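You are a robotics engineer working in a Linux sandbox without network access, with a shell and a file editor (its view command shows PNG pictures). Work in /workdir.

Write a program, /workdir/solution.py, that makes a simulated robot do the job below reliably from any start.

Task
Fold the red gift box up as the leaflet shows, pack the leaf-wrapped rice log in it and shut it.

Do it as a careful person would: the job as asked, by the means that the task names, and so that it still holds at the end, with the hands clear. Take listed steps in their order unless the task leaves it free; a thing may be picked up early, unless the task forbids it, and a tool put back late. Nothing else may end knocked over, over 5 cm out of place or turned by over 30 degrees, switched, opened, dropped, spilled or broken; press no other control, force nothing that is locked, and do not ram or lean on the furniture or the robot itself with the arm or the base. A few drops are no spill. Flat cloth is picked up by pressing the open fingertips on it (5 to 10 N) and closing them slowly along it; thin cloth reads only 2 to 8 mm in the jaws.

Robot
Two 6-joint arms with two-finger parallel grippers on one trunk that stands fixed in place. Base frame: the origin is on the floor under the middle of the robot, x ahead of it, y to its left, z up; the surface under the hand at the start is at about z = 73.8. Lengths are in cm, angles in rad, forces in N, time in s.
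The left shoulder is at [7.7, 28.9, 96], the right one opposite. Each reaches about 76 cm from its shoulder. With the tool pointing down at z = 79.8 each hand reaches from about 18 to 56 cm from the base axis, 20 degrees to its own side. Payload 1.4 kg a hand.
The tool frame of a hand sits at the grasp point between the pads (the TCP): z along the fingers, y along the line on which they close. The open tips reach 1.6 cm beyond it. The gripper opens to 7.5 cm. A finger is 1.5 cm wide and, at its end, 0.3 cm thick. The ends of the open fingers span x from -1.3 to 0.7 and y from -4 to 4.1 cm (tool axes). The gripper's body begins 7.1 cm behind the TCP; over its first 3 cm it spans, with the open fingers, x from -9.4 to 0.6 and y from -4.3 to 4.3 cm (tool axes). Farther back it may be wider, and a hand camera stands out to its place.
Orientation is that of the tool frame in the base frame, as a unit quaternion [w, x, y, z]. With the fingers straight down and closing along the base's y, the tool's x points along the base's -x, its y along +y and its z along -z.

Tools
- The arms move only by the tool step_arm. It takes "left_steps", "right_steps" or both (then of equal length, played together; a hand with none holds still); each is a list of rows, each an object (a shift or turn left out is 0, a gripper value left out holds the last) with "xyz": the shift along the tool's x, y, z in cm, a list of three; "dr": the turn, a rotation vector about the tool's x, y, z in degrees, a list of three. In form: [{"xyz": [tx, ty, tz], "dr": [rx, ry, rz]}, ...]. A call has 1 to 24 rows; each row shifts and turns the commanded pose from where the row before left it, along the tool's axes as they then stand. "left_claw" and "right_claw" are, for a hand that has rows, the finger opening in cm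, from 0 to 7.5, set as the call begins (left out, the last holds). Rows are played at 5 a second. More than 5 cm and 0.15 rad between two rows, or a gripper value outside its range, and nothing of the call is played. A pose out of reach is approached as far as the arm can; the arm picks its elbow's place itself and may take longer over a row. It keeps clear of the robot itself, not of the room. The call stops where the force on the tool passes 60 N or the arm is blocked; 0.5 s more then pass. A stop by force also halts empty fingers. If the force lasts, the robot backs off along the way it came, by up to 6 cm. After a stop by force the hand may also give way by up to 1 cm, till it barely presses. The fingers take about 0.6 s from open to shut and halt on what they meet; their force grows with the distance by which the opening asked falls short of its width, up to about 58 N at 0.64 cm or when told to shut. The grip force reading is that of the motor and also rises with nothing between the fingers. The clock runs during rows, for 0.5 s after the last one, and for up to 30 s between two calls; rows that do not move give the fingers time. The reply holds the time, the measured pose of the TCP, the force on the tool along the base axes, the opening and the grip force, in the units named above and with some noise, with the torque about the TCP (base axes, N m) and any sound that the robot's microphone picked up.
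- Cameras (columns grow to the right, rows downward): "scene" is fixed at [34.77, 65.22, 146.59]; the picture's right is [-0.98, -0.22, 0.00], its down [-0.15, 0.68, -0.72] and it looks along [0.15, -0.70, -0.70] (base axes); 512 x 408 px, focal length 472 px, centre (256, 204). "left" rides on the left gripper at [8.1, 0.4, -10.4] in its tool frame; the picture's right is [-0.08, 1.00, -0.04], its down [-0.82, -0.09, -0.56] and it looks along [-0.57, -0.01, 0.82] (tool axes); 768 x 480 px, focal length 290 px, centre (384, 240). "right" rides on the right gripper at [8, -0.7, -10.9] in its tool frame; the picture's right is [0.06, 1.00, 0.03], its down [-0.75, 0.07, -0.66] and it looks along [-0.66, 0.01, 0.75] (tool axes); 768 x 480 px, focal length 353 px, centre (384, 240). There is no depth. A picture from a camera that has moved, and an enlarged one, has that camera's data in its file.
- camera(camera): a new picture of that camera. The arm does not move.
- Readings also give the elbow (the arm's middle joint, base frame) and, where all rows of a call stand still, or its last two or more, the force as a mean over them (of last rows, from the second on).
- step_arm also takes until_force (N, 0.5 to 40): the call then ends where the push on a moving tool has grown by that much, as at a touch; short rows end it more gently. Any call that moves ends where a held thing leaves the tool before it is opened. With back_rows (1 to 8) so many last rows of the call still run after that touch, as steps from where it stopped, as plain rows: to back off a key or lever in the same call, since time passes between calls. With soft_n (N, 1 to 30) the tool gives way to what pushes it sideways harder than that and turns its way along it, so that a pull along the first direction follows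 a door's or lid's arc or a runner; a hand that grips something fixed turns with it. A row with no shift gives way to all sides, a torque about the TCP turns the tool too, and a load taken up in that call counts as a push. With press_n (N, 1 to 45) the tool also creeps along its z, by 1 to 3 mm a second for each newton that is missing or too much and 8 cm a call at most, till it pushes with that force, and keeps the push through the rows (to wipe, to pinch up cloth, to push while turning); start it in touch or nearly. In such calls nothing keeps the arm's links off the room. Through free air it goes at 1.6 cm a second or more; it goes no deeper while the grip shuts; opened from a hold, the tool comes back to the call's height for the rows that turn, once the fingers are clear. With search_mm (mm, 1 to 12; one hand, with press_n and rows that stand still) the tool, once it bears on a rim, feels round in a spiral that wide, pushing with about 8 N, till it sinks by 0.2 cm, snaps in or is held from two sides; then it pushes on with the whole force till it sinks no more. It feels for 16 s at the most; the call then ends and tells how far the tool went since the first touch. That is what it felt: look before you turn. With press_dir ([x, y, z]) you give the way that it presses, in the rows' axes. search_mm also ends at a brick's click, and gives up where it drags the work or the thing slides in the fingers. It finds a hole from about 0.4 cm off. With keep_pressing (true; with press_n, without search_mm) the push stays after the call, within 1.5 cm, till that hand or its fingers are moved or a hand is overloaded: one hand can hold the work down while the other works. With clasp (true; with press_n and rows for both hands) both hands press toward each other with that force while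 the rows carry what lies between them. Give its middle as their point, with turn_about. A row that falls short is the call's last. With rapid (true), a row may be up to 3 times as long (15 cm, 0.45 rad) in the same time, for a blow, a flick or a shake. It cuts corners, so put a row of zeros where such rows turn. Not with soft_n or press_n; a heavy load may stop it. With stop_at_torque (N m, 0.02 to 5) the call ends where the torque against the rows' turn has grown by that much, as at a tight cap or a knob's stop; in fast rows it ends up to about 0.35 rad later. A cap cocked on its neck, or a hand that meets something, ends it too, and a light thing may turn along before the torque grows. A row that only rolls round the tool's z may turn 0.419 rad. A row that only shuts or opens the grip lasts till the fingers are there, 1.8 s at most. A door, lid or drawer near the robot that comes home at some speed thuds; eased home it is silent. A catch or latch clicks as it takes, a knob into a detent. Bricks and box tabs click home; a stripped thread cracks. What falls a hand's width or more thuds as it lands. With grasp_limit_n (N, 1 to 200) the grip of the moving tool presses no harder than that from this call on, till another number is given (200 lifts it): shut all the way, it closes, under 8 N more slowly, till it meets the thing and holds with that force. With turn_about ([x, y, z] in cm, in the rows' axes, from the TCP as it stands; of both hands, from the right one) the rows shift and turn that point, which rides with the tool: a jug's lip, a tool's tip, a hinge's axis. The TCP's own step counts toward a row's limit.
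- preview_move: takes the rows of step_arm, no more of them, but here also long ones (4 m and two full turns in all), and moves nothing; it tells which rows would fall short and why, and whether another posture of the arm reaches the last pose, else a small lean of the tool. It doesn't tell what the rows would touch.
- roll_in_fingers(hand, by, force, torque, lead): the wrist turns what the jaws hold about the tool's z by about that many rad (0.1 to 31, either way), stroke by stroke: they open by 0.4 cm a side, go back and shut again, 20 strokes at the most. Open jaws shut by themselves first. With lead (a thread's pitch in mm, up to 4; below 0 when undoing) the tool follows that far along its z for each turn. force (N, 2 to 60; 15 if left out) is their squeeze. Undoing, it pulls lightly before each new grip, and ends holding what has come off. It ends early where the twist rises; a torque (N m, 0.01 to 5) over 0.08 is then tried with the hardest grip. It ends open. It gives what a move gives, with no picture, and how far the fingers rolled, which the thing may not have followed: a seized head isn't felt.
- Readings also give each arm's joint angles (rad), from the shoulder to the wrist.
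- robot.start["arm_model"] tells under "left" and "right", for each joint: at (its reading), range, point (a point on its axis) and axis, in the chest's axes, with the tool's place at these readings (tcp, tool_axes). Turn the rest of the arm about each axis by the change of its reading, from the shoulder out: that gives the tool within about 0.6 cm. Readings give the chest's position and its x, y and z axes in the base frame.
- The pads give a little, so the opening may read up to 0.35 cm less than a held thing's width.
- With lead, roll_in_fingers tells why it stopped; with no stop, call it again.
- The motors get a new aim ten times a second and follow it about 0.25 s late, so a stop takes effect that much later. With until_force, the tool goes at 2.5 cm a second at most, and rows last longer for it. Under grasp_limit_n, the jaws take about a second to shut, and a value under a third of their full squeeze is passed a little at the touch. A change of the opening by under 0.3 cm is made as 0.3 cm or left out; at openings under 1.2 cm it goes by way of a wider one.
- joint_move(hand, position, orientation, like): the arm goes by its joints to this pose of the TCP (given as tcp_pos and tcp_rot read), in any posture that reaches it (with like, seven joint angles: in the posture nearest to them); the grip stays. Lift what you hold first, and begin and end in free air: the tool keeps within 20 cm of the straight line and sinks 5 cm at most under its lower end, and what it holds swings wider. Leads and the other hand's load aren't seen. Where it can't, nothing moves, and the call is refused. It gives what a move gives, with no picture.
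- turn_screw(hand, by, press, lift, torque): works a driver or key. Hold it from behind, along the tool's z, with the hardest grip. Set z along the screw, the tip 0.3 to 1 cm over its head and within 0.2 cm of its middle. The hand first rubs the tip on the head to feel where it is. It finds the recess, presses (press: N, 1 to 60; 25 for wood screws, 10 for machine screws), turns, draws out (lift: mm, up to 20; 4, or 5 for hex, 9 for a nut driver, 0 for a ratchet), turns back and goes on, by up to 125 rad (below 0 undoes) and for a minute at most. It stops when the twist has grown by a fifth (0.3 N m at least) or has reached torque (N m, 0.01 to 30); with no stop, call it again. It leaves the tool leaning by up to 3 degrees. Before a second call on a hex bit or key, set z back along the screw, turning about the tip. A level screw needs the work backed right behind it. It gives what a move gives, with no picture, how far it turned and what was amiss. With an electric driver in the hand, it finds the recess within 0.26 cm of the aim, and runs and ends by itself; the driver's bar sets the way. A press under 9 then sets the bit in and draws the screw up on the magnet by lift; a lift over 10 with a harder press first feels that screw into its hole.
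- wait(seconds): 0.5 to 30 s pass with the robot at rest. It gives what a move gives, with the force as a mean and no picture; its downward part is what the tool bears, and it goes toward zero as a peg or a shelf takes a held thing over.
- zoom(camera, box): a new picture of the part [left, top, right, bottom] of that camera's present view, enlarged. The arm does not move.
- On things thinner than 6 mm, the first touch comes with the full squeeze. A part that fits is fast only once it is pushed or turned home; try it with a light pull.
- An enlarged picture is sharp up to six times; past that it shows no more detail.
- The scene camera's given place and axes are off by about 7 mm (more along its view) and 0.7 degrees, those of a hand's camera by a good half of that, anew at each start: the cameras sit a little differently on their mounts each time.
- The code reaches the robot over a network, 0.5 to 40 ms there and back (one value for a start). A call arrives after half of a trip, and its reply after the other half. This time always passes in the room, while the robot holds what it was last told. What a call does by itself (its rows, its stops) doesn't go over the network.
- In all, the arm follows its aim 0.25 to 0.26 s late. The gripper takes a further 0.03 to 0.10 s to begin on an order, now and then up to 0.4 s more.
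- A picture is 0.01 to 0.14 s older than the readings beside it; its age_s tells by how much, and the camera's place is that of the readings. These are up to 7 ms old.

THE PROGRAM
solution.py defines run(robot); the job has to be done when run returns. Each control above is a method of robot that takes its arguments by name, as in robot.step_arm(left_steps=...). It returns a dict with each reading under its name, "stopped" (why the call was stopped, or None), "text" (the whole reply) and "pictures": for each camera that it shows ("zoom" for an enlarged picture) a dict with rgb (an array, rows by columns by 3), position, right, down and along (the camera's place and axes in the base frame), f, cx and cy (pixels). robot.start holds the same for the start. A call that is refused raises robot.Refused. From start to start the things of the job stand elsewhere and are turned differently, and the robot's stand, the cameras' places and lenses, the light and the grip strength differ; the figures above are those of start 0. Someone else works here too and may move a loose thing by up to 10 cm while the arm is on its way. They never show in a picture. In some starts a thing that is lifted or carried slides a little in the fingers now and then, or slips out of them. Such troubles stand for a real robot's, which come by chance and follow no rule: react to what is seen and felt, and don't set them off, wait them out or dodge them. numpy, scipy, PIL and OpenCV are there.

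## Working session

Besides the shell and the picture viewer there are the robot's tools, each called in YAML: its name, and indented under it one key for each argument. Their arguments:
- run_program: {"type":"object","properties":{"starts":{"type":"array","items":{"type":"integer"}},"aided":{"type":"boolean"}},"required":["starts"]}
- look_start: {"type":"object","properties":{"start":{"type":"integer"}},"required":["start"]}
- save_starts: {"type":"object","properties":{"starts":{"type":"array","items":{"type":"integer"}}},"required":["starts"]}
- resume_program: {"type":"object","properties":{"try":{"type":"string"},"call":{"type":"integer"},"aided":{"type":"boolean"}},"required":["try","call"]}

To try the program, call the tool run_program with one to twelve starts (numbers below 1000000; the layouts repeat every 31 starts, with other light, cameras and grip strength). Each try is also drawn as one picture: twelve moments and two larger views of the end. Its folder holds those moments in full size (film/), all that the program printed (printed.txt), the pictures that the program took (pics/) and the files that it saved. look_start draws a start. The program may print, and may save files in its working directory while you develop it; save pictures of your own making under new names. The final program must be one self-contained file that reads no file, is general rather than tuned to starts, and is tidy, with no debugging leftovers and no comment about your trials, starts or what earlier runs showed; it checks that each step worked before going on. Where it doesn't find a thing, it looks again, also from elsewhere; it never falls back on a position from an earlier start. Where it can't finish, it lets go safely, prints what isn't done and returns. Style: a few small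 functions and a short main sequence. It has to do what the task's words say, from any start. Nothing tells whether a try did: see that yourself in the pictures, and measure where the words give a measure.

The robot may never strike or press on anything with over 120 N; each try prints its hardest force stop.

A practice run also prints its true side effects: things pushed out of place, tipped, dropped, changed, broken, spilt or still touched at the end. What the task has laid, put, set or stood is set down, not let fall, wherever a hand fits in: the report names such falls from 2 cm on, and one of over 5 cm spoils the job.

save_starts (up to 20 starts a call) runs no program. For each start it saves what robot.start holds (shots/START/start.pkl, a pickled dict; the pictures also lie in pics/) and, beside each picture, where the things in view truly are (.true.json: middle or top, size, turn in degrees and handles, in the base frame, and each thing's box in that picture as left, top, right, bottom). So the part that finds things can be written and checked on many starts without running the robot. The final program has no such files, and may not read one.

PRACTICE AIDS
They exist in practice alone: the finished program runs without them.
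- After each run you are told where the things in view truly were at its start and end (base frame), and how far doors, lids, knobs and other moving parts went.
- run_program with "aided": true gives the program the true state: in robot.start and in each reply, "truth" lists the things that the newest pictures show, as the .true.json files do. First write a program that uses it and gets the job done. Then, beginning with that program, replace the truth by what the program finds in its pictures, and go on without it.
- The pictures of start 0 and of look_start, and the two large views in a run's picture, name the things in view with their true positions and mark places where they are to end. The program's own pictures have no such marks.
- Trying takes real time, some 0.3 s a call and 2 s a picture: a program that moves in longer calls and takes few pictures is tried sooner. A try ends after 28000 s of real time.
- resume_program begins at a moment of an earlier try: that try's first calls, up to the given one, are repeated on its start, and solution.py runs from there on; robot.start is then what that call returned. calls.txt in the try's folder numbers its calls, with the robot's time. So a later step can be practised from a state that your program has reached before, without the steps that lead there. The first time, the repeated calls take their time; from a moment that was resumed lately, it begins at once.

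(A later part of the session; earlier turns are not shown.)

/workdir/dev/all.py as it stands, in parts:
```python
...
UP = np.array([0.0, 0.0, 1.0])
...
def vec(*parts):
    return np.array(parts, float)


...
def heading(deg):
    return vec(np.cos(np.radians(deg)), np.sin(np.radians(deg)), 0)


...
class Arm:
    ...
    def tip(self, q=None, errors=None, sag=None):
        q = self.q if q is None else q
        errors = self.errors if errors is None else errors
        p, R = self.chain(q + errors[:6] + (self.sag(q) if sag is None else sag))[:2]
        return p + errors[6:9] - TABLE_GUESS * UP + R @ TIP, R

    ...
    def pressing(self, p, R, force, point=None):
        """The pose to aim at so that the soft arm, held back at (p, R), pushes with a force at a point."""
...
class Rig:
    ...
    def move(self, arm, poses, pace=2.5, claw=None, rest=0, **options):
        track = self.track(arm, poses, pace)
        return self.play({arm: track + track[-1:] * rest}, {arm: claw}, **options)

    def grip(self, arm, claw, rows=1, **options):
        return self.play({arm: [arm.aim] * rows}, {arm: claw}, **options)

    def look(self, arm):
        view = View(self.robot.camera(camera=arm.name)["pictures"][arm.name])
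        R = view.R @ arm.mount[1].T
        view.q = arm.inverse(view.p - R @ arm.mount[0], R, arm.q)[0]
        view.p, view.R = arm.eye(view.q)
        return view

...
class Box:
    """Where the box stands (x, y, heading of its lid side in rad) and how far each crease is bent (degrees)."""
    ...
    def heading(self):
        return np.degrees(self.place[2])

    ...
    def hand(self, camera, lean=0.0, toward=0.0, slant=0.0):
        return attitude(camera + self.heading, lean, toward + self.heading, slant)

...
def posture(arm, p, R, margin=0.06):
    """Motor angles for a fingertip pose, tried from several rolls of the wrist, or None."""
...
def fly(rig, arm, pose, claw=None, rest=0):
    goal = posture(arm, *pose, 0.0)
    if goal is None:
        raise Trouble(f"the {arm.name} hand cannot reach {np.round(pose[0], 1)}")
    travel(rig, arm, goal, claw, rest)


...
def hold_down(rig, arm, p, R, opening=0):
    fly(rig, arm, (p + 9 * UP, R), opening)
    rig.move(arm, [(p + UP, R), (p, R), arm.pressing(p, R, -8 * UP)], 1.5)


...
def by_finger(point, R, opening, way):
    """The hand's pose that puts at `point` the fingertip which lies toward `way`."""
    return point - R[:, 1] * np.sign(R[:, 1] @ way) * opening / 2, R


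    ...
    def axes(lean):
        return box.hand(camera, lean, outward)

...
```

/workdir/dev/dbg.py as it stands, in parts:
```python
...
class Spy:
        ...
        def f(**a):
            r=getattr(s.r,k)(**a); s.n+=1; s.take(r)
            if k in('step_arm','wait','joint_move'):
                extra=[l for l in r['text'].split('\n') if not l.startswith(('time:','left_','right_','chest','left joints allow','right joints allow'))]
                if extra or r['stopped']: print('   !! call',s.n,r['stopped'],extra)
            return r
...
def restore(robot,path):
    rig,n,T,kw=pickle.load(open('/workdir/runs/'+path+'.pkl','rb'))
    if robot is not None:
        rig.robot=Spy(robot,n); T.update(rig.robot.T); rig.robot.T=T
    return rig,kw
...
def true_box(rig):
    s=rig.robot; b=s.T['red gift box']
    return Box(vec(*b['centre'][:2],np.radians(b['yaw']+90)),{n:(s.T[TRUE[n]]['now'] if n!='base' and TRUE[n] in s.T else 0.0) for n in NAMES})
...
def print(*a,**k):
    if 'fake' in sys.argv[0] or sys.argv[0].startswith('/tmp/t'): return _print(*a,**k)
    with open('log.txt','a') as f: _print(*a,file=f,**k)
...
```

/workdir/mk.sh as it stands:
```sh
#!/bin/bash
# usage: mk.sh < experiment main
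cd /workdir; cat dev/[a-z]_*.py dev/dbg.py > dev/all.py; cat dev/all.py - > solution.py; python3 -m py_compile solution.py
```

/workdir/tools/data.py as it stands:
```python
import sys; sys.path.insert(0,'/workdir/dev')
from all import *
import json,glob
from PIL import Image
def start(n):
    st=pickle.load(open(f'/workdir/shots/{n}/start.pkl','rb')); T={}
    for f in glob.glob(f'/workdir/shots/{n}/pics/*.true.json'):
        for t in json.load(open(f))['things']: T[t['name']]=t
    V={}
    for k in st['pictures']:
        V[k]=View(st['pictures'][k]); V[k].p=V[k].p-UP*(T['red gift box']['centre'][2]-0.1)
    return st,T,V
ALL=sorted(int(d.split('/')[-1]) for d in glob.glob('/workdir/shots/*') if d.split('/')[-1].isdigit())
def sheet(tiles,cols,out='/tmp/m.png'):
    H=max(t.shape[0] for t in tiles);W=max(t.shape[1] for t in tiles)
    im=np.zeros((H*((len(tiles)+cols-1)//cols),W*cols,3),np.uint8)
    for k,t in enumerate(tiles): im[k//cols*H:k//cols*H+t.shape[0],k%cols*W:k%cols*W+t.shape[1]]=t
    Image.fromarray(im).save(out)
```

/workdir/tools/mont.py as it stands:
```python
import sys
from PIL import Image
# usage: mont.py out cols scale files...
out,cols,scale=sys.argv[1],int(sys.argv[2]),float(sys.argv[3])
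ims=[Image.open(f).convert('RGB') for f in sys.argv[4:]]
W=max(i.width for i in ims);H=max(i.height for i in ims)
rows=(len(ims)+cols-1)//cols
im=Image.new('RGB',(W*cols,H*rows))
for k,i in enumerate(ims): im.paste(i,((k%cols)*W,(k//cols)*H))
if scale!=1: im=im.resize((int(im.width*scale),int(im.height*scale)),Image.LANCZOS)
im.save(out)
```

resume_program:
  try: "062_start9"
  call: 167
  aided: true

```text
start 9: the program ran to its end; ended at 261 s after 41 calls; force stops 0; side effects: gift box is still touched; picture: runs/065_start9/film.png
truly, at the start (base frame, cm): red gift box middle [34.0, 15.9, 75.0], turned -149.0 degrees; leaf-wrapped rice log middle [39.8, -15.7, 77.1], turned 148.0 degrees; red gift box inside top [34.2, 15.6, 75.1], turned -149.0 degrees; filter chamber middle [34.9, -42.4, 77.5], turned -50.0 degrees; red gift box front wall middle [29.9, 22.7, 75.0], turned to -0.0 degrees (shut 90.0, open 0.0); red gift box left front ear middle [39.4, 28.3, 75.0], turned to -0.0 degrees (shut 90.0, open 0.0); red gift box left outer wall middle [44.2, 22.1, 75.0], turned to -0.0 degrees (shut 90.0, open 0.0); red gift box back wall middle [38.1, 9.1, 75.0], turned to -0.1 degrees (shut 90.0, open 0.0); glass with sweet milk middle [29.9, -57.3, 78.9], turned -107.0 degrees; red gift box left wall top middle [46.8, 23.7, 75.0], turned to -0.0 degrees (shut 90.0, open 0.0); red gift box right front ear middle [20.5, 16.8, 75.0], turned to -0.0 degrees (shut 90.0, open 0.0); red gift box right outer wall middle [23.8, 9.7, 75.0], turned to -0.0 degrees (shut 90.0, open 0.0); red gift box left back ear middle [47.5, 15.0, 75.1], turned to -0.0 degrees (shut 90.0, open 0.0); red gift box left inner wall middle [49.4, 25.3, 75.0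], turned to -0.0 degrees (shut 90.0, open 0.0); red gift box right back ear middle [28.6, 3.5, 75.0], turned to -0.0 degrees (shut 90.0, open 0.0); red gift box right wall top middle [21.1, 8.1, 75.0], turned to -0.0 degrees (shut 90.0, open 0.0)
truly, at the end (base frame, cm): red gift box middle [41.0, 6.0, 75.0], turned 3.0 degrees; leaf-wrapped rice log middle [58.9, -19.1, 77.1], turned 130.0 degrees; red gift box inside top [41.0, 6.4, 75.1], turned 3.0 degrees; red gift box back wall middle [40.6, 14.0, 75.0], turned to 0.0 degrees (shut 90.0, open 0.0); red gift box front wall middle [41.3, -1.9, 75.0], turned to -0.0 degrees (shut 90.0, open 0.0); red gift box left back ear middle [29.6, 13.3, 75.0], turned to 0.0 degrees (shut 90.0, open 0.0); red gift box right front ear middle [52.4, -1.2, 75.0], turned to 0.0 degrees (shut 90.0, open 0.0); red gift box lid middle [40.3, 21.8, 75.0], turned to -0.0 degrees (shut 90.0, open 0.0); red gift box right back ear middle [51.7, 14.3, 75.0], turned to 0.0 degrees (shut 90.0, open 0.0); red gift box left outer wall middle [29.0, 5.5, 75.0], turned to 0.0 degrees (shut 90.0, open 0.0); red gift box left front ear middle [30.3, -2.2, 75.0], turned to 0.0 degrees (shut 90.0, open 0.0); red gift box right outer wall middle [52.9, 6.6, 75.0], turned to -0.0 degrees (shut 90.0, open 0.0); red gift box left wall top middle [26.0, 5.4, 75.0], turned to 0.1 degrees (shut 90.0, open 0.0); red gift box left lid wing middle [29.9, 21.5, 75.0], turned to 0.1 degrees (shut 90.0, open 0.0); red gift box right wall top middle [56.0, 6.7, 75.0], turned to 0.4 degrees (shut 90.0, open 0.0); red gift box right lid wing middle [50.6, 22.4, 75.0], turned to 0.1 degrees (shut 90.0, open 0.0)
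truly, parts that move: red gift box front wall turns from 90 (shut) to 0 (open) degrees: -0 at the start, -0 to -0 on the way, -0 at the end; red gift box left front ear turns from 90 (shut) to 0 (open) degrees: -0 at the start, -0 to -0 on the way, 0 at the end; red gift box left outer wall turns from 90 (shut) to 0 (open) degrees: -0 at the start, -0 to -0 on the way, 0 at the end; red gift box back wall turns from 90 (shut) to 0 (open) degrees: -0.1 at the start, -0.1 to -0 on the way, 0 at the end; red gift box left wall top turns from 90 (shut) to 0 (open) degrees: -0 at the start, -0 to 0.1 on the way, 0.1 at the end; red gift box right front ear turns from 90 (shut) to 0 (open) degrees: -0 at the start, -0 to -0 on the way, 0 at the end; red gift box right outer wall turns from 90 (shut) to 0 (open) degrees: -0 at the start, -0 to -0 on the way, -0 at the end; red gift box left back ear turns from 90 (shut) to 0 (open) degrees: -0 at the start, -0 to -0 on the way, 0 at the end
```

```bash
cd /workdir && d=$(ls -dt runs/*/ | head -1); cat $d/log.txt; python3 tools/mont.py /tmp/m.png 3 0.6 $d/pics/*zoom.png
```

```text
down 0.97 -0.13 open 4.03 F [-7.9 -5.7  5.4] holder [39.62  9.54  0.38] [41.    5.9   1.61] 0.0
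1.2 -0.40 -0.10 open 4.03 F [-3.7 -3.9  3. ] holder [39.62  9.54  0.38] [41.    5.9   1.61] -0.0
3 -1.37 0.01 open 4.03 F [-3.9 -3.9  2.7] holder [39.62  9.54  0.38] [41.    5.9   1.61] -0.0
up 0.5 -2.32 0.08 open 4.03 F [-3.6 -2.5  2. ] holder [39.62  9.54  0.38] [41.    5.9   1.61] -0.0
up 0.9 -2.41 0.14 open 4.03 F [-2.7 -2.1  1. ] holder [39.62  9.54  0.38] [41.    5.9   1.61] -0.0
up 1.3 -2.55 0.17 open 4.03 F [-2.4 -1.7  0.3] holder [39.62  9.54  0.38] [41.    5.9   1.61] -0.0
down 0.95 -0.06 open 4.03 F [-1.5 -1.9  6.4] holder [39.62  9.53  0.38] [41.    5.9   1.61] -0.0
1.2 -0.32 -0.09 open 4.03 F [-3.7 -3.9  3. ] holder [39.61  9.53  0.38] [41.    5.9   1.61] -0.0
3 -1.13 -0.08 open 4.03 F [-1.9 -4.8  5.8] holder [39.61  9.56  0.37] [41.    6.    1.61] 0.0
up 0.5 -1.17 -0.06 open 4.03 F [-1.4 -6.2  1.9] holder [39.6   9.59  0.37] [41.    6.    1.62] 0.0
up 0.9 -1.16 -0.08 open 4.03 F [-1.8 -5.3  1.5] holder [39.6   9.59  0.37] [41.    6.    1.62] 0.0
up 1.3 -1.17 -0.07 open 4.03 F [ 0.3 -3.   0.2] holder [39.6   9.58  0.37] [41.    6.    1.62] 0.0
```

View /tmp/m.png

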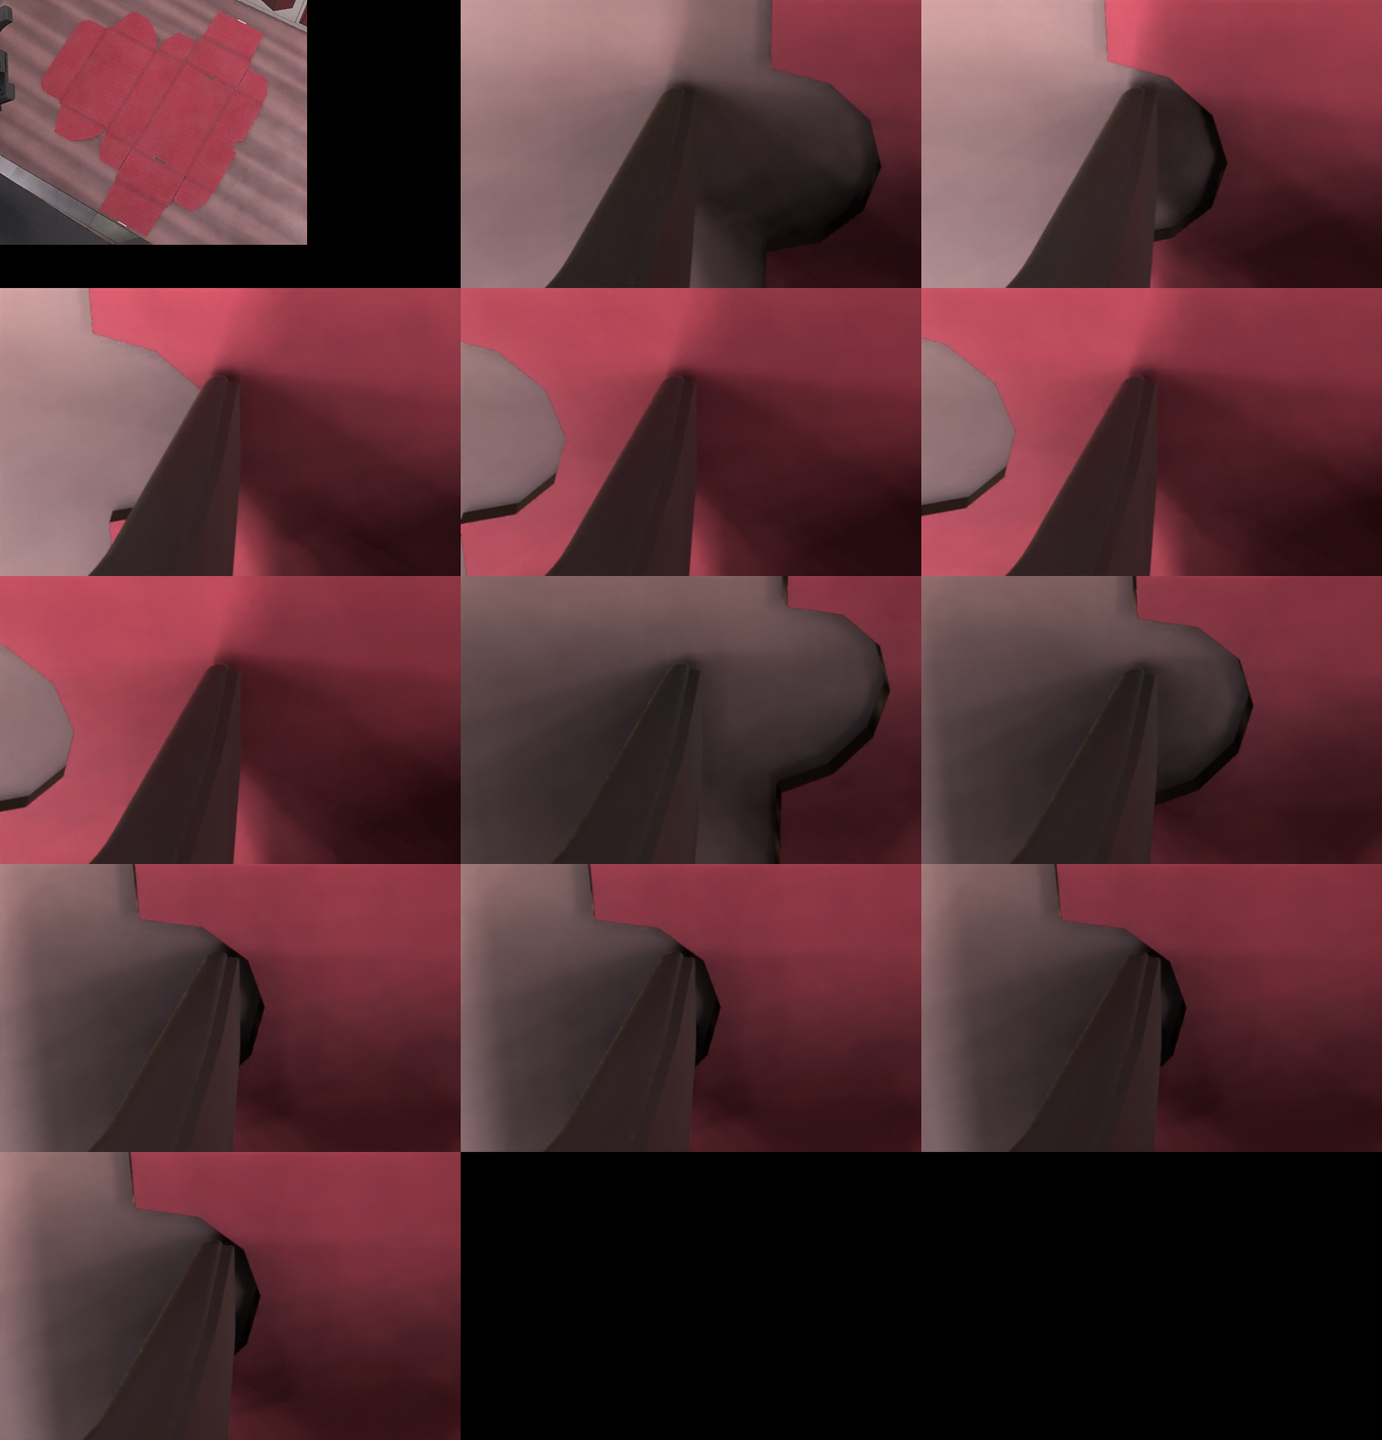

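```bash
cd /workdir && cat > /tmp/main.py <<'E'
def scoop_test(rig,box,lean,slant,press,opening=4):
    arm=rig.right; R=box.hand(90,lean,0,slant); out=-heading(box.heading)
    def at(angle,r): 
        u,z,_=r*heading(angle); return by_finger(box.at(-5.09-u,3.5,z),R,opening,out)
    p,_=at(0,6.3); e=at(0,5.69)[0]
    def where(): d=arm.tip()[0]-e; return d@out,d[2]
    rig.move(arm,[(p+3*UP,R),(p+0.7*UP,R),arm.pressing(p,R,-press*UP)],1.0,claw=opening)
    print('lean',lean,'slant',slant,'press',press,'| %.2f %.2f'%where(),end=' ')
    for d in (0.6,1.2,1.8):
        rig.move(arm,[arm.pressing(*at(0,5.69-d),-press*UP)],0.3); print('| %.2f %.2f'%where(),end=' ')
    print('F',arm.force,end=' ')
    for ts in ((4,8,12,16),(20,24,28,32)):
        rig.move(arm,[at(t,5.69-d) for t in ts],0.5); rig.look(rig.left); print('  up %.2f %.2f'%where(),'ANGLE',true_box(rig).angles['front'],end=' ')
    print()
    rig.move(arm,[at(20,7.5),at(30,7.5),at(35,5),at(-8,4.5),at(35,5)],1.5)
    t=true_box(rig); box.place=t.place+rig.off
@guarded
def run(robot):
    rig,kw=restore(robot,'062_start9/set_up'); box=rig.box; L,Rt=rig.arms
    hold_down(rig,L,box.at(3.5,3.5),box.hand(90,20,180,10))
    fly(rig,Rt,(box.at(-10,3.5,6),box.hand(90,18,0)),4)
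    for a in ((4,0,3),(12,0,3),(20,0,3),(30,0,3),(40,0,3),(20,15,3),(20,0,5),(20,0,1.5)):
        try: scoop_test(rig,box,*a)
        except Trouble as e: print(a,e)
E
./mk.sh < /tmp/main.py
```

```text
(no output)
```

resume_program:
  try: "062_start9"
  call: 167
  aided: true

```text
start 9: the program ran to its end; ended at 328 s after 75 calls; force stops 0; side effects: gift box is still touched; picture: runs/066_start9/film.png
truly, at the start (base frame, cm): red gift box middle [34.0, 15.9, 75.0], turned -149.0 degrees; leaf-wrapped rice log middle [39.8, -15.7, 77.1], turned 148.0 degrees; red gift box inside top [34.2, 15.6, 75.1], turned -149.0 degrees; filter chamber middle [34.9, -42.4, 77.5], turned -50.0 degrees; red gift box front wall middle [29.9, 22.7, 75.0], turned to -0.0 degrees (shut 90.0, open 0.0); red gift box left front ear middle [39.4, 28.3, 75.0], turned to -0.0 degrees (shut 90.0, open 0.0); red gift box left outer wall middle [44.2, 22.1, 75.0], turned to -0.0 degrees (shut 90.0, open 0.0); red gift box back wall middle [38.1, 9.1, 75.0], turned to -0.1 degrees (shut 90.0, open 0.0); glass with sweet milk middle [29.9, -57.3, 78.9], turned -107.0 degrees; red gift box left wall top middle [46.8, 23.7, 75.0], turned to -0.0 degrees (shut 90.0, open 0.0); red gift box right front ear middle [20.5, 16.8, 75.0], turned to -0.0 degrees (shut 90.0, open 0.0); red gift box right outer wall middle [23.8, 9.7, 75.0], turned to -0.0 degrees (shut 90.0, open 0.0); red gift box left back ear middle [47.5, 15.0, 75.1], turned to -0.0 degrees (shut 90.0, open 0.0); red gift box left inner wall middle [49.4, 25.3, 75.0], turned to -0.0 degrees (shut 90.0, open 0.0); red gift box right back ear middle [28.6, 3.5, 75.0], turned to -0.0 degrees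 (shut 90.0, open 0.0); red gift box right wall top middle [21.1, 8.1, 75.0], turned to -0.0 degrees (shut 90.0, open 0.0)
truly, at the end (base frame, cm): red gift box middle [41.1, 6.1, 75.0], turned 3.0 degrees; leaf-wrapped rice log middle [58.9, -19.1, 77.1], turned 130.0 degrees; red gift box inside top [41.1, 6.5, 75.1], turned 3.0 degrees; red gift box back wall middle [40.7, 14.0, 75.0], turned to 0.0 degrees (shut 90.0, open 0.0); red gift box front wall middle [41.5, -1.9, 75.0], turned to -0.0 degrees (shut 90.0, open 0.0); red gift box left back ear middle [29.6, 13.3, 75.0], turned to 0.0 degrees (shut 90.0, open 0.0); red gift box left outer wall middle [29.1, 5.5, 75.0], turned to 0.0 degrees (shut 90.0, open 0.0); red gift box left front ear middle [30.4, -2.3, 75.0], turned to 0.0 degrees (shut 90.0, open 0.0); red gift box left wall top middle [26.1, 5.3, 75.0], turned to 0.1 degrees (shut 90.0, open 0.0); red gift box lid middle [40.3, 21.8, 75.0], turned to -0.0 degrees (shut 90.0, open 0.0); red gift box left lid wing middle [30.0, 21.4, 75.0], turned to 0.1 degrees (shut 90.0, open 0.0); red gift box left inner wall middle [23.1, 5.2, 75.0], turned to -0.0 degrees (shut 90.0, open 0.0); red gift box right front ear middle [52.5, -1.2, 75.0], turned to 0.0 degrees (shut 90.0, open 0.0); red gift box right back ear middle [51.7, 14.4, 75.0], turned to 0.0 degrees (shut 90.0, open 0.0); red gift box right outer wall middle [53.0, 6.6, 75.0], turned to -0.0 degrees (shut 90.0, open 0.0); red gift box right lid wing middle [50.7, 22.4, 75.0], turned to 0.1 degrees (shut 90.0, open 0.0)
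truly, parts that move: red gift box front wall turns from 90 (shut) to 0 (open) degrees: -0 at the start, -0 to -0 on the way, -0 at the end; red gift box left front ear turns from 90 (shut) to 0 (open) degrees: -0 at the start, -0 to -0 on the way, 0 at the end; red gift box left outer wall turns from 90 (shut) to 0 (open) degrees: -0 at the start, -0 to -0 on the way, 0 at the end; red gift box back wall turns from 90 (shut) to 0 (open) degrees: -0.1 at the start, -0.1 to -0 on the way, 0 at the end; red gift box left wall top turns from 90 (shut) to 0 (open) degrees: -0 at the start, -0 to 0.1 on the way, 0.1 at the end; red gift box right front ear turns from 90 (shut) to 0 (open) degrees: -0 at the start, -0 to -0 on the way, 0 at the end; red gift box right outer wall turns from 90 (shut) to 0 (open) degrees: -0 at the start, -0 to -0 on the way, -0 at the end; red gift box left back ear turns from 90 (shut) to 0 (open) degrees: -0 at the start, -0 to -0 on the way, 0 at the end
```

```bash
cd /workdir && cat $(ls -dt runs/*/ | head -1)log.txt
```

```text
lean 4 slant 0 press 3 | 0.90 -0.04 | 0.14 -0.00 | -0.00 -0.02 | -0.04 0.01 F [-2.3 -4.7  5.1]   up -1.47 1.04 ANGLE -0.0   up -2.32 1.89 ANGLE -0.0 
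lean 12 slant 0 press 3 | 1.03 -0.02 | 0.37 -0.01 | 0.21 -0.06 | -0.18 -0.15 F [-8.2 -8.9  5.6]   up -1.33 0.89 ANGLE -0.0   up -2.24 1.98 ANGLE -0.0 
lean 20 slant 0 press 3 | 0.96 0.00 | 0.26 -0.01 | 0.18 -0.03 | -0.18 -0.04 F [-6.9 -7.1  5.5]   up -1.18 0.81 ANGLE -0.0   up -2.19 1.83 ANGLE -0.0 
lean 30 slant 0 press 3 | 0.93 0.03 | 0.22 0.05 | 0.11 0.05 | -0.25 0.03 F [-3.2 -6.   6. ]   up -1.09 0.71 ANGLE -0.0   up -2.24 1.96 ANGLE -0.0 
lean 40 slant 0 press 3 | 0.97 0.06 | 0.35 0.07 | 0.13 0.08 | -0.24 0.10 F [-0.6 -6.5  4.8]   up -0.53 0.34 ANGLE -0.0   up -2.13 1.82 ANGLE -0.0 
lean 20 slant 15 press 3 | 0.98 0.20 | 0.67 0.21 | 0.65 0.16 | 0.58 0.10 F [-2.7 -6.8  9.7]   up -0.29 0.34 ANGLE 0.0   up -2.03 1.83 ANGLE -0.0 
lean 20 slant 0 press 5 | 0.95 -0.02 | 0.71 -0.00 | 0.65 -0.07 | 0.57 -0.08 F [-1.3 -6.   7. ]   up -1.26 0.86 ANGLE -0.0   up -2.24 2.02 ANGLE -0.0 
lean 20 slant 0 press 1.5 | 0.88 0.02 | -0.20 0.07 | -0.24 0.02 | -0.31 -0.00 F [-4.1 -7.   3.5]   up -1.18 0.72 ANGLE -0.0   up -2.13 1.89 ANGLE -0.0 
```

```bash
cd /workdir && cat > /tmp/main.py <<'E'
def pry_test(rig,box,lean0=-2,slant=0,yaw=0,close=4,squeeze=4,step=0.7,v=-4,press0=4,press=10):
    arm=rig.left; out=-heading(box.heading+yaw); axes=lambda lean: box.hand(90+yaw,lean,180+yaw,slant)
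    edge=box.at(-10.78 if v else -9.9,v); opening=7.3; p=edge+(0.6-opening/2)*out+0.75*abs(np.sin(np.radians(slant)))*UP
    rig.move(arm,[(p+2.5*UP,axes(lean0))],claw=opening,grasp_limit_n=200,rest=1)
    rig.move(arm,[(p+0.6*UP,axes(lean0)),arm.pressing(p,axes(lean0),-press0*UP)],1.0)
    rig.grip(arm,0,grasp_limit_n=close)
    def tell(): 
        q,A=arm.tip(); f=q+A[:,1]*np.sign(A[:,1]@out)*arm.opening/2
        return '|o%.2f e%.2f z%.2f t%.1f g%.0f'%(arm.opening,(f-edge)@out,f[2],np.degrees(np.arcsin(A[:,2]@out)),rig.reply['left_grip_force'])
    s=tell()
    pivot=(arm.tip()[0]-out*arm.opening/2)*[1,1,0]+p[2]*UP
    rig.move(arm,[arm.pressing(*by_finger(pivot,axes(l),arm.opening,-out),-press*UP,pivot) for l in np.r_[lean0:6:step,7]],**({'claw':0,'grasp_limit_n':squeeze} if squeeze!=close else {}))
    rig.look(rig.right); t=true_box(rig); s+=tell()+' ANGLE %.1f'%t.angles['front']; box.place=t.place+rig.off
    rig.move(arm,[(arm.tip()[0]+2.5*UP,None)],claw=7.5,grasp_limit_n=200)
    if t.angles['front']>0.2:
        c=box.at(-6,-4); rig.move(arm,[(c+2*UP,None),(c-0.8*UP,box.hand(90,-3,180)),(c+2*UP,None)])
    return s
@guarded
def run(robot):
    rig,kw=restore(robot,'062_start9/set_up'); box=rig.box; L,Rt=rig.arms
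    fly(rig,L,(box.at(-8,-4,6),box.hand(90)),7.3)
    for a in [{},dict(squeeze=1),dict(squeeze=2),dict(close=2,squeeze=2,press0=2),dict(close=3,squeeze=1,press0=2.5),dict(step=9),dict(step=0.3),dict(close=8,squeeze=8,press0=9),dict(close=8,squeeze=2,press0=9),
              dict(slant=10),dict(slant=20),dict(slant=30),dict(slant=-10),dict(slant=-20),dict(slant=20,squeeze=1.5),dict(slant=5),dict(slant=-5),dict(yaw=15),dict(yaw=-15),dict(yaw=30),dict(v=0),dict(v=0,squeeze=1.5),dict(v=0,step=9),
              dict(lean0=-5),dict(lean0=-5,squeeze=1.5),dict(v=4),dict(v=4,squeeze=1.5),dict(v=7.5),dict(yaw=15,slant=15),dict(yaw=-15,slant=15)]:
        try: print(a,pry_test(rig,box,**a))
        except Trouble as e: print(a,e)
E
./mk.sh < /tmp/main.py
```

```text
(no output)
```

resume_program:
  try: "062_start9"
  call: 167
  aided: true

```text
start 9: the program ran to its end; ended at 227 s after 0 calls; force stops 0; side effects: none; picture: runs/067_start9/film.png
truly, at the start (base frame, cm): red gift box middle [34.0, 15.9, 75.0], turned -149.0 degrees; leaf-wrapped rice log middle [39.8, -15.7, 77.1], turned 148.0 degrees; red gift box inside top [34.2, 15.6, 75.1], turned -149.0 degrees; filter chamber middle [34.9, -42.4, 77.5], turned -50.0 degrees; red gift box front wall middle [29.9, 22.7, 75.0], turned to -0.0 degrees (shut 90.0, open 0.0); red gift box left front ear middle [39.4, 28.3, 75.0], turned to -0.0 degrees (shut 90.0, open 0.0); red gift box left outer wall middle [44.2, 22.1, 75.0], turned to -0.0 degrees (shut 90.0, open 0.0); red gift box back wall middle [38.1, 9.1, 75.0], turned to -0.1 degrees (shut 90.0, open 0.0); glass with sweet milk middle [29.9, -57.3, 78.9], turned -107.0 degrees; red gift box left wall top middle [46.8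, 23.7, 75.0], turned to -0.0 degrees (shut 90.0, open 0.0); red gift box right front ear middle [20.5, 16.8, 75.0], turned to -0.0 degrees (shut 90.0, open 0.0); red gift box right outer wall middle [23.8, 9.7, 75.0], turned to -0.0 degrees (shut 90.0, open 0.0); red gift box left back ear middle [47.5, 15.0, 75.1], turned to -0.0 degrees (shut 90.0, open 0.0); red gift box left inner wall middle [49.4, 25.3, 75.0], turned to -0.0 degrees (shut 90.0, open 0.0); red gift box right back ear middle [28.6, 3.5, 75.0], turned to -0.0 degrees (shut 90.0, open 0.0); red gift box right wall top middle [21.1, 8.1, 75.0], turned to -0.0 degrees (shut 90.0, open 0.0)
truly, at the end (base frame, cm): red gift box middle [40.8, 6.1, 75.0], turned 2.0 degrees; leaf-wrapped rice log middle [58.9, -19.1, 77.1], turned 130.0 degrees; red gift box inside top [40.8, 6.5, 75.1], turned 2.0 degrees; red gift box left lid wing middle [29.8, 21.5, 75.0], turned to 0.1 degrees (shut 90.0, open 0.0); red gift box tuck flap middle [39.8, 29.4, 75.0], turned to 0.0 degrees (shut 90.0, open 0.0); red gift box left back ear middle [29.4, 13.4, 75.0], turned to 0.0 degrees (shut 90.0, open 0.0); red gift box lid middle [40.1, 21.9, 75.0], turned to 0.0 degrees (shut 90.0, open 0.0); red gift box back wall middle [40.4, 14.0, 75.0], turned to -0.0 degrees (shut 90.0, open 0.0); red gift box left wall top middle [25.8, 5.5, 75.0], turned to 0.1 degrees (shut 90.0, open 0.0); red gift box left outer wall middle [28.8, 5.6, 75.0], turned to -0.0 degrees (shut 90.0, open 0.0); red gift box left inner wall middle [22.8, 5.3, 75.0], turned to -0.0 degrees (shut 90.0, open 0.0); red gift box right lid wing middle [50.5, 22.4, 75.0], turned to 0.1 degrees (shut 90.0, open 0.0); red gift box left front ear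 middle [30.1, -2.1, 75.0], turned to 0.0 degrees (shut 90.0, open 0.0); glass with sweet milk middle [29.9, -57.3, 78.9], turned -107.0 degrees; red gift box right back ear middle [51.5, 14.3, 75.0], turned to 0.0 degrees (shut 90.0, open 0.0); red gift box front wall middle [41.1, -1.8, 75.0], turned to 0.0 degrees (shut 90.0, open 0.0)
truly, parts that move: red gift box front wall turns from 90 (shut) to 0 (open) degrees: -0 at the start, -0 to -0 on the way, 0 at the end; red gift box left front ear turns from 90 (shut) to 0 (open) degrees: -0 at the start, -0 to -0 on the way, 0 at the end; red gift box left outer wall turns from 90 (shut) to 0 (open) degrees: -0 at the start, -0 to -0 on the way, -0 at the end; red gift box back wall turns from 90 (shut) to 0 (open) degrees: -0.1 at the start, -0.1 to -0 on the way, -0 at the end; red gift box left wall top turns from 90 (shut) to 0 (open) degrees: -0 at the start, -0 to 0.1 on the way, 0.1 at the end; red gift box right front ear turns from 90 (shut) to 0 (open) degrees: -0 at the start, -0 to -0 on the way, -0 at the end; red gift box right outer wall turns from 90 (shut) to 0 (open) degrees: -0 at the start, -0 to -0 on the way, -0 at the end; red gift box left back ear turns from 90 (shut) to 0 (open) degrees: -0 at the start, -0 to -0 on the way, 0 at the end
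```

```bash
cd /workdir && cat $(ls -dt runs/*/ | head -1)log.txt
```

```text
TROUBLE the left hand cannot reach [44.2 -1.7  6. ] [('run', 1474), ('fly', 779)]
```

```bash
cd /workdir && cat > /tmp/t.py <<'E'
import sys; sys.path.insert(0,'/workdir/tools')
from data import *
rig,kw=restore(None,'062_start9/set_up'); box=rig.box; L,Rt=rig.arms
print(L.limits.T, L.points)
for v in (-4,-2,0,4):
    print(v,posture(L,box.at(-8,v,6),box.hand(90),0),posture(L,box.at(-8,v,0),box.hand(90,-2,180),0), posture(Rt,box.at(-8,v,6),box.hand(90),0),posture(Rt,box.at(-8,v,3),box.hand(90,58,180),0))
E
python3 /tmp/t.py
```

```text
[[-2.58 -1.54  0.03 -1.54  0.03 -2.06]
 [ 3.02  2.06  3.05  1.54  3.11  2.06]] [[  6.    29.99  91.91]
 [  7.91  29.4   96.  ]
 [ 14.36  27.43 121.52]
 [ 38.46  20.07 120.42]
 [ 42.21  18.92 113.  ]
 [ 38.4   20.05 109.49]]
-4 None None None None
-2 None [0.68 1.35 0.51 1.3  1.62 0.66] [0.61 1.14 0.67 1.35 1.63 0.57] None
0 [0.69 1.11 0.74 1.29 1.6  0.67] [0.7  1.21 0.79 1.17 1.62 0.68] [0.64 1.02 0.91 1.24 1.63 0.59] None
4 [0.75 0.94 1.08 1.13 1.6  0.73] [0.76 1.05 1.11 1.01 1.62 0.74] [0.68 0.85 1.23 1.09 1.63 0.64] None
```

```bash
cd /workdir && sed -i 's/v=-4,press0/v=4,press0/; s/box.at(-6,-4)/box.at(-6,4)/; s/box.at(-8,-4,6)/box.at(-8,4,6)/; s/dict(v=4),dict(v=4,squeeze=1.5),//' /tmp/main.py && ./mk.sh < /tmp/main.py
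```

```text
(no output)
```

resume_program:
  try: "062_start9"
  call: 167
  aided: true

```text
start 9: the program ran to its end; ended at 585 s after 172 calls; force stops 0; side effects: none; picture: runs/068_start9/film.png
truly, at the start (base frame, cm): red gift box middle [34.0, 15.9, 75.0], turned -149.0 degrees; leaf-wrapped rice log middle [39.8, -15.7, 77.1], turned 148.0 degrees; red gift box inside top [34.2, 15.6, 75.1], turned -149.0 degrees; filter chamber middle [34.9, -42.4, 77.5], turned -50.0 degrees; red gift box front wall middle [29.9, 22.7, 75.0], turned to -0.0 degrees (shut 90.0, open 0.0); red gift box left front ear middle [39.4, 28.3, 75.0], turned to -0.0 degrees (shut 90.0, open 0.0); red gift box left outer wall middle [44.2, 22.1, 75.0], turned to -0.0 degrees (shut 90.0, open 0.0); red gift box back wall middle [38.1, 9.1, 75.0], turned to -0.1 degrees (shut 90.0, open 0.0); glass with sweet milk middle [29.9, -57.3, 78.9], turned -107.0 degrees; red gift box left wall top middle [46.8, 23.7, 75.0], turned to -0.0 degrees (shut 90.0, open 0.0); red gift box right front ear middle [20.5, 16.8, 75.0], turned to -0.0 degrees (shut 90.0, open 0.0); red gift box right outer wall middle [23.8, 9.7, 75.0], turned to -0.0 degrees (shut 90.0, open 0.0); red gift box left back ear middle [47.5, 15.0, 75.1], turned to -0.0 degrees (shut 90.0, open 0.0); red gift box left inner wall middle [49.4, 25.3, 75.0], turned to -0.0 degrees (shut 90.0, open 0.0); red gift box right back ear middle [28.6, 3.5, 75.0], turned to -0.0 degrees (shut 90.0, open 0.0); red gift box right wall top middle [21.1, 8.1, 75.0], turned to -0.0 degrees (shut 90.0, open 0.0)
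truly, at the end (base frame, cm): red gift box middle [34.5, 22.8, 75.0], turned 16.0 degrees; leaf-wrapped rice log middle [58.9, -19.1, 77.1], turned 130.0 degrees; red gift box inside top [34.3, 23.2, 75.1], turned 16.0 degrees; red gift box front wall middle [36.7, 15.2, 75.0], turned to -0.0 degrees (shut 90.0, open 0.0); red gift box left front ear middle [26.0, 12.2, 75.0], turned to 0.2 degrees (shut 90.0, open 0.0); red gift box right front ear middle [47.2, 18.4, 75.0], turned to 0.0 degrees (shut 90.0, open 0.0); red gift box left outer wall middle [23.0, 19.5, 75.0], turned to -0.0 degrees (shut 90.0, open 0.0); red gift box left wall top middle [20.0, 18.6, 75.0], turned to 0.1 degrees (shut 90.0, open 0.0); red gift box right outer wall middle [45.9, 26.1, 75.0], turned to -0.0 degrees (shut 90.0, open 0.0); red gift box left inner wall middle [17.1, 17.8, 75.0], turned to -0.0 degrees (shut 90.0, open 0.0); red gift box back wall middle [32.3, 30.4, 75.0], turned to -0.0 degrees (shut 90.0, open 0.0); red gift box right wall top middle [48.9, 26.9, 75.0], turned to 0.3 degrees (shut 90.0, open 0.0); red gift box left back ear middle [21.7, 27.2, 75.0], turned to 0.0 degrees (shut 90.0, open 0.0); red gift box right inner wall middle [51.8, 27.8, 75.1], turned to -0.0 degrees (shut 90.0, open 0.0); red gift box right back ear middle [42.9, 33.3, 75.0], turned to 0.0 degrees (shut 90.0, open 0.0); red gift box lid middle [30.1, 37.9, 75.0], turned to 0.0 degrees (shut 90.0, open 0.0)
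truly, parts that move: red gift box front wall turns from 90 (shut) to 0 (open) degrees: -0 at the start, -0.1 to 8.3 on the way, -0 at the end; red gift box left front ear turns from 90 (shut) to 0 (open) degrees: -0 at the start, -0 to 0.2 on the way, 0.2 at the end; red gift box left outer wall turns from 90 (shut) to 0 (open) degrees: -0 at the start, -0 to 0.1 on the way, -0 at the end; red gift box back wall turns from 90 (shut) to 0 (open) degrees: -0.1 at the start, -0.1 to -0 on the way, -0 at the end; red gift box left wall top turns from 90 (shut) to 0 (open) degrees: -0 at the start, -0 to 0.1 on the way, 0.1 at the end; red gift box right front ear turns from 90 (shut) to 0 (open) degrees: -0 at the start, -0 to -0 on the way, 0 at the end; red gift box right outer wall turns from 90 (shut) to 0 (open) degrees: -0 at the start, -0 to -0 on the way, -0 at the end; red gift box left back ear turns from 90 (shut) to 0 (open) degrees: -0 at the start, -0 to -0 on the way, 0 at the end
```

```bash
cd /workdir && cat $(ls -dt runs/*/ | head -1)log.txt
```

```text
{} |o6.03 e0.10 z0.22 t-1.4 g3|o4.22 e-0.99 z0.89 t7.0 g0 ANGLE 0.9
{'squeeze': 1} |o5.14 e-0.38 z0.22 t-1.5 g3|o2.29 e-2.21 z0.65 t6.9 g0 ANGLE 0.0
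{'squeeze': 2} |o3.96 e-1.14 z0.23 t-1.9 g5|o0.00 e-3.43 z0.41 t7.1 g0 ANGLE 0.0
{'close': 2, 'squeeze': 2, 'press0': 2} |o2.74 e-1.76 z0.31 t-2.0 g2|o0.00 e-3.46 z0.38 t6.6 g11 ANGLE 0.0
{'close': 3, 'squeeze': 1, 'press0': 2.5} |o3.00 e-1.57 z0.29 t-2.1 g2|o0.00 e-3.52 z0.35 t6.7 g17 ANGLE 0.0
{'step': 9} |o3.33 e-1.53 z0.24 t-2.1 g3|o2.07 e-2.39 z0.61 t6.9 g0 ANGLE 0.0
{'step': 0.3} |o2.85 e-1.78 z0.28 t-2.2 g7|o0.00 e-3.53 z0.37 t6.6 g0 ANGLE 0.0
{'close': 8, 'squeeze': 8, 'press0': 9} |o5.22 e-0.19 z0.15 t-1.6 g7|o5.22 e-0.29 z1.02 t6.9 g6 ANGLE 8.3
{'close': 8, 'squeeze': 2, 'press0': 9} |o4.92 e-0.33 z0.16 t-1.6 g8|o1.70 e-2.25 z0.57 t6.9 g0 ANGLE 0.0
{'slant': 10} |o0.00 e-2.50 z0.52 t-0.8 g46|o0.00 e-2.57 z0.46 t7.1 g45 ANGLE -0.1
{'slant': 20} |o0.07 e-2.01 z0.68 t-0.2 g2|o0.07 e-2.09 z0.61 t6.5 g0 ANGLE -0.0
{'slant': 30} |o3.29 e-1.22 z0.63 t-1.5 g3|o0.00 e-3.18 z0.69 t5.7 g2 ANGLE 0.0
{'slant': -10} |o1.44 e-1.98 z0.38 t-1.4 g3|o0.00 e-2.96 z0.41 t6.5 g29 ANGLE -0.0
{'slant': -20} |o2.77 e-1.66 z0.42 t-1.9 g4|o0.00 e-3.38 z0.51 t6.5 g3 ANGLE 0.0
{'slant': 20, 'squeeze': 1.5} |o2.11 e-2.11 z0.53 t-2.0 g4|o0.00 e-3.47 z0.61 t6.5 g20 ANGLE -0.0
{'slant': 5} |o3.07 e-1.42 z0.32 t-1.8 g4|o0.00 e-3.37 z0.42 t6.6 g12 ANGLE 0.0
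{'slant': -5} |o3.29 e-1.31 z0.25 t-1.8 g4|o0.44 e-3.12 z0.43 t6.7 g0 ANGLE 0.0
{'yaw': 15} |o2.77 e-1.67 z0.28 t-2.2 g3|o0.00 e-3.38 z0.39 t6.4 g6 ANGLE 0.0
{'yaw': -15} |o4.66 e-0.76 z0.22 t-1.7 g6|o1.44 e-2.74 z0.53 t7.0 g0 ANGLE 0.0
{'yaw': 30} |o2.22 e-2.15 z0.30 t-2.8 g3|o0.00 e-3.75 z0.44 t5.8 g1 ANGLE 0.0
{'v': 0} |o3.63 e-1.19 z0.15 t-2.2 g3|o0.59 e-3.06 z0.39 t6.8 g0 ANGLE 0.0
{'v': 0, 'squeeze': 1.5} |o3.07 e-1.28 z0.23 t-1.8 g4|o0.00 e-3.03 z0.31 t6.6 g7 ANGLE 0.0
{'v': 0, 'step': 9} |o3.66 e-1.07 z0.18 t-2.0 g4|o1.74 e-2.20 z0.56 t6.9 g0 ANGLE 0.0
{'lean0': -5} |o0.63 e-2.46 z0.32 t-4.6 g6|o0.00 e-2.96 z0.37 t6.9 g20 ANGLE -0.0
{'lean0': -5, 'squeeze': 1.5} |o1.44 e-1.69 z0.26 t-4.0 g4|o0.00 e-2.64 z0.38 t6.6 g13 ANGLE 0.0
{'v': 7.5} |o3.37 e-1.23 z0.31 t-1.9 g3|o0.04 e-3.24 z0.45 t6.6 g0 ANGLE 0.0
{'yaw': 15, 'slant': 15} |o3.29 e-1.16 z0.44 t-1.9 g3|o0.00 e-2.94 z0.58 t6.2 g2 ANGLE 0.0
{'yaw': -15, 'slant': 15} |o1.55 e-1.44 z0.55 t-0.2 g2|o0.00 e-2.40 z0.52 t6.6 g4 ANGLE 0.0
```

```bash
cd /workdir && cat > /tmp/main.py <<'E'
def pry_test(rig,box,press0,close,squeeze,step=0.7,lean0=-2,press=12,v=4,slant=0):
    arm=rig.left; out=-heading(box.heading); axes=lambda lean: box.hand(90,lean,180,slant)
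    edge=box.at(-10.78,v); opening=7.3; p=edge+(0.6-opening/2)*out+0.75*abs(np.sin(np.radians(slant)))*UP
    rig.move(arm,[(p+2.5*UP,axes(lean0))],claw=opening,grasp_limit_n=200,rest=1)
    rig.move(arm,[(p+0.6*UP,axes(lean0)),arm.pressing(p,axes(lean0),-press0*UP)],1.0)
    rig.grip(arm,0,grasp_limit_n=close)
    def tell(): 
        q,A=arm.tip(); f=q+A[:,1]*np.sign(A[:,1]@out)*arm.opening/2
        return '|o%.2f e%.2f z%.2f t%.1f g%.0f'%(arm.opening,(f-edge)@out,f[2],np.degrees(np.arcsin(A[:,2]@out)),rig.reply['left_grip_force'])
    s=tell()
    pivot=(arm.tip()[0]-out*arm.opening/2)*[1,1,0]+p[2]*UP
    rig.move(arm,[arm.pressing(*by_finger(pivot,axes(l),arm.opening,-out),-press*UP,pivot) for l in np.r_[lean0:6:step,7]],**({'claw':0,'grasp_limit_n':squeeze} if squeeze!=close else {}))
    rig.look(rig.right); t=true_box(rig); s+=tell()+' ANGLE %.1f'%t.angles['front']; box.place=t.place+rig.off
    rig.move(arm,[(arm.tip()[0]+2.5*UP,None)],claw=7.5,grasp_limit_n=200)
    c=box.at(-6,4); goal=Box(vec(40,6,np.radians(93))); R=box.hand(90,0,180)
    rig.move(arm,[(c+2*UP,R),(c-1.5*UP,R),(goal.at(-6,4,-1.5),goal.hand(90)),(goal.at(-6,4,2),None)]); rig.look(rig.right); box.place=true_box(rig).place+rig.off
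    return s
@guarded
def run(robot):
    rig,kw=restore(robot,'062_start9/set_up'); box=rig.box; L,Rt=rig.arms
    fly(rig,L,(box.at(-8,4,6),box.hand(90)),7.3)
    for a in [(9,8,8),(9,4,8),(9,6,14),(14,8,8),(14,12,12),(14,6,20),(20,12,12),(20,8,8),(20,20,20,0.7,-2,20),(14,8,8,9),(14,8,8,0.7,-4),(14,8,8,0.7,0),(14,8,8,0.7,1.5),(20,12,12,9,0)]*2:
        try: print(a,pry_test(rig,box,*a))
        except Trouble as e: print(a,e)
E
./mk.sh < /tmp/main.py
```

```text
(no output)
```

resume_program:
  try: "062_start9"
  call: 167
  aided: true

```text
start 9: the program ran to its end; ended at 642 s after 227 calls; force stops 2, the hardest at 60 N; side effects: the hand isn't clear of gift box; picture: runs/069_start9/film.png
truly, at the start (base frame, cm): red gift box middle [34.0, 15.9, 75.0], turned -149.0 degrees; leaf-wrapped rice log middle [39.8, -15.7, 77.1], turned 148.0 degrees; red gift box inside top [34.2, 15.6, 75.1], turned -149.0 degrees; filter chamber middle [34.9, -42.4, 77.5], turned -50.0 degrees; red gift box front wall middle [29.9, 22.7, 75.0], turned to -0.0 degrees (shut 90.0, open 0.0); red gift box left front ear middle [39.4, 28.3, 75.0], turned to -0.0 degrees (shut 90.0, open 0.0); red gift box left outer wall middle [44.2, 22.1, 75.0], turned to -0.0 degrees (shut 90.0, open 0.0); red gift box back wall middle [38.1, 9.1, 75.0], turned to -0.1 degrees (shut 90.0, open 0.0); glass with sweet milk middle [29.9, -57.3, 78.9], turned -107.0 degrees; red gift box left wall top middle [46.8, 23.7, 75.0], turned to -0.0 degrees (shut 90.0, open 0.0); red gift box right front ear middle [20.5, 16.8, 75.0], turned to -0.0 degrees (shut 90.0, open 0.0); red gift box right outer wall middle [23.8, 9.7, 75.0], turned to -0.0 degrees (shut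 90.0, open 0.0); red gift box left back ear middle [47.5, 15.0, 75.1], turned to -0.0 degrees (shut 90.0, open 0.0); red gift box left inner wall middle [49.4, 25.3, 75.0], turned to -0.0 degrees (shut 90.0, open 0.0); red gift box right back ear middle [28.6, 3.5, 75.0], turned to -0.0 degrees (shut 90.0, open 0.0); red gift box right wall top middle [21.1, 8.1, 75.0], turned to -0.0 degrees (shut 90.0, open 0.0)
truly, at the end (base frame, cm): red gift box middle [41.0, 6.9, 75.0], turned 3.0 degrees; leaf-wrapped rice log middle [58.9, -19.1, 77.1], turned 130.0 degrees; red gift box inside top [40.9, 7.3, 75.1], turned 3.0 degrees; red gift box front wall middle [41.3, -1.0, 75.0], turned to -0.0 degrees (shut 90.0, open 0.0); red gift box left front ear middle [30.3, -1.3, 75.1], turned to 1.3 degrees (shut 90.0, open 0.0); red gift box left outer wall middle [29.0, 6.4, 75.0], turned to -0.0 degrees (shut 90.0, open 0.0); red gift box left wall top middle [26.0, 6.2, 75.0], turned to 0.1 degrees (shut 90.0, open 0.0); red gift box left inner wall middle [22.9, 6.1, 75.0], turned to -0.0 degrees (shut 90.0, open 0.0); red gift box back wall middle [40.6, 14.9, 75.0], turned to 0.0 degrees (shut 90.0, open 0.0); red gift box right front ear middle [52.4, -0.4, 75.1], turned to 0.7 degrees (shut 90.0, open 0.0); red gift box left back ear middle [29.6, 14.2, 75.0], turned to 0.1 degrees (shut 90.0, open 0.0); red gift box right outer wall middle [52.9, 7.5, 75.0], turned to -0.0 degrees (shut 90.0, open 0.0); red gift box right wall top middle [56.0, 7.6, 75.0], turned to 0.2 degrees (shut 90.0, open 0.0); red gift box right back ear middle [51.7, 15.2, 75.0], turned to 0.1 degrees (shut 90.0, open 0.0); red gift box lid middle [40.3, 22.7, 75.0], turned to -0.0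 degrees (shut 90.0, open 0.0); red gift box right inner wall middle [59.0, 7.7, 75.1], turned to -0.0 degrees (shut 90.0, open 0.0)
truly, parts that move: red gift box front wall turns from 90 (shut) to 0 (open) degrees: -0 at the start, -0 to 10.3 on the way, -0 at the end; red gift box left front ear turns from 90 (shut) to 0 (open) degrees: -0 at the start, -0 to 1.3 on the way, 1.3 at the end; red gift box left outer wall turns from 90 (shut) to 0 (open) degrees: -0 at the start, -0 to 0.1 on the way, -0 at the end; red gift box back wall turns from 90 (shut) to 0 (open) degrees: -0.1 at the start, -0.1 to 0.2 on the way, 0 at the end; red gift box left wall top turns from 90 (shut) to 0 (open) degrees: -0 at the start, -0 to 0.1 on the way, 0.1 at the end; red gift box right front ear turns from 90 (shut) to 0 (open) degrees: -0 at the start, -0 to 0.7 on the way, 0.7 at the end; red gift box right outer wall turns from 90 (shut) to 0 (open) degrees: -0 at the start, -0 to 0.1 on the way, -0 at the end; red gift box left back ear turns from 90 (shut) to 0 (open) degrees: -0 at the start, -0 to 0.1 on the way, 0.1 at the end
```

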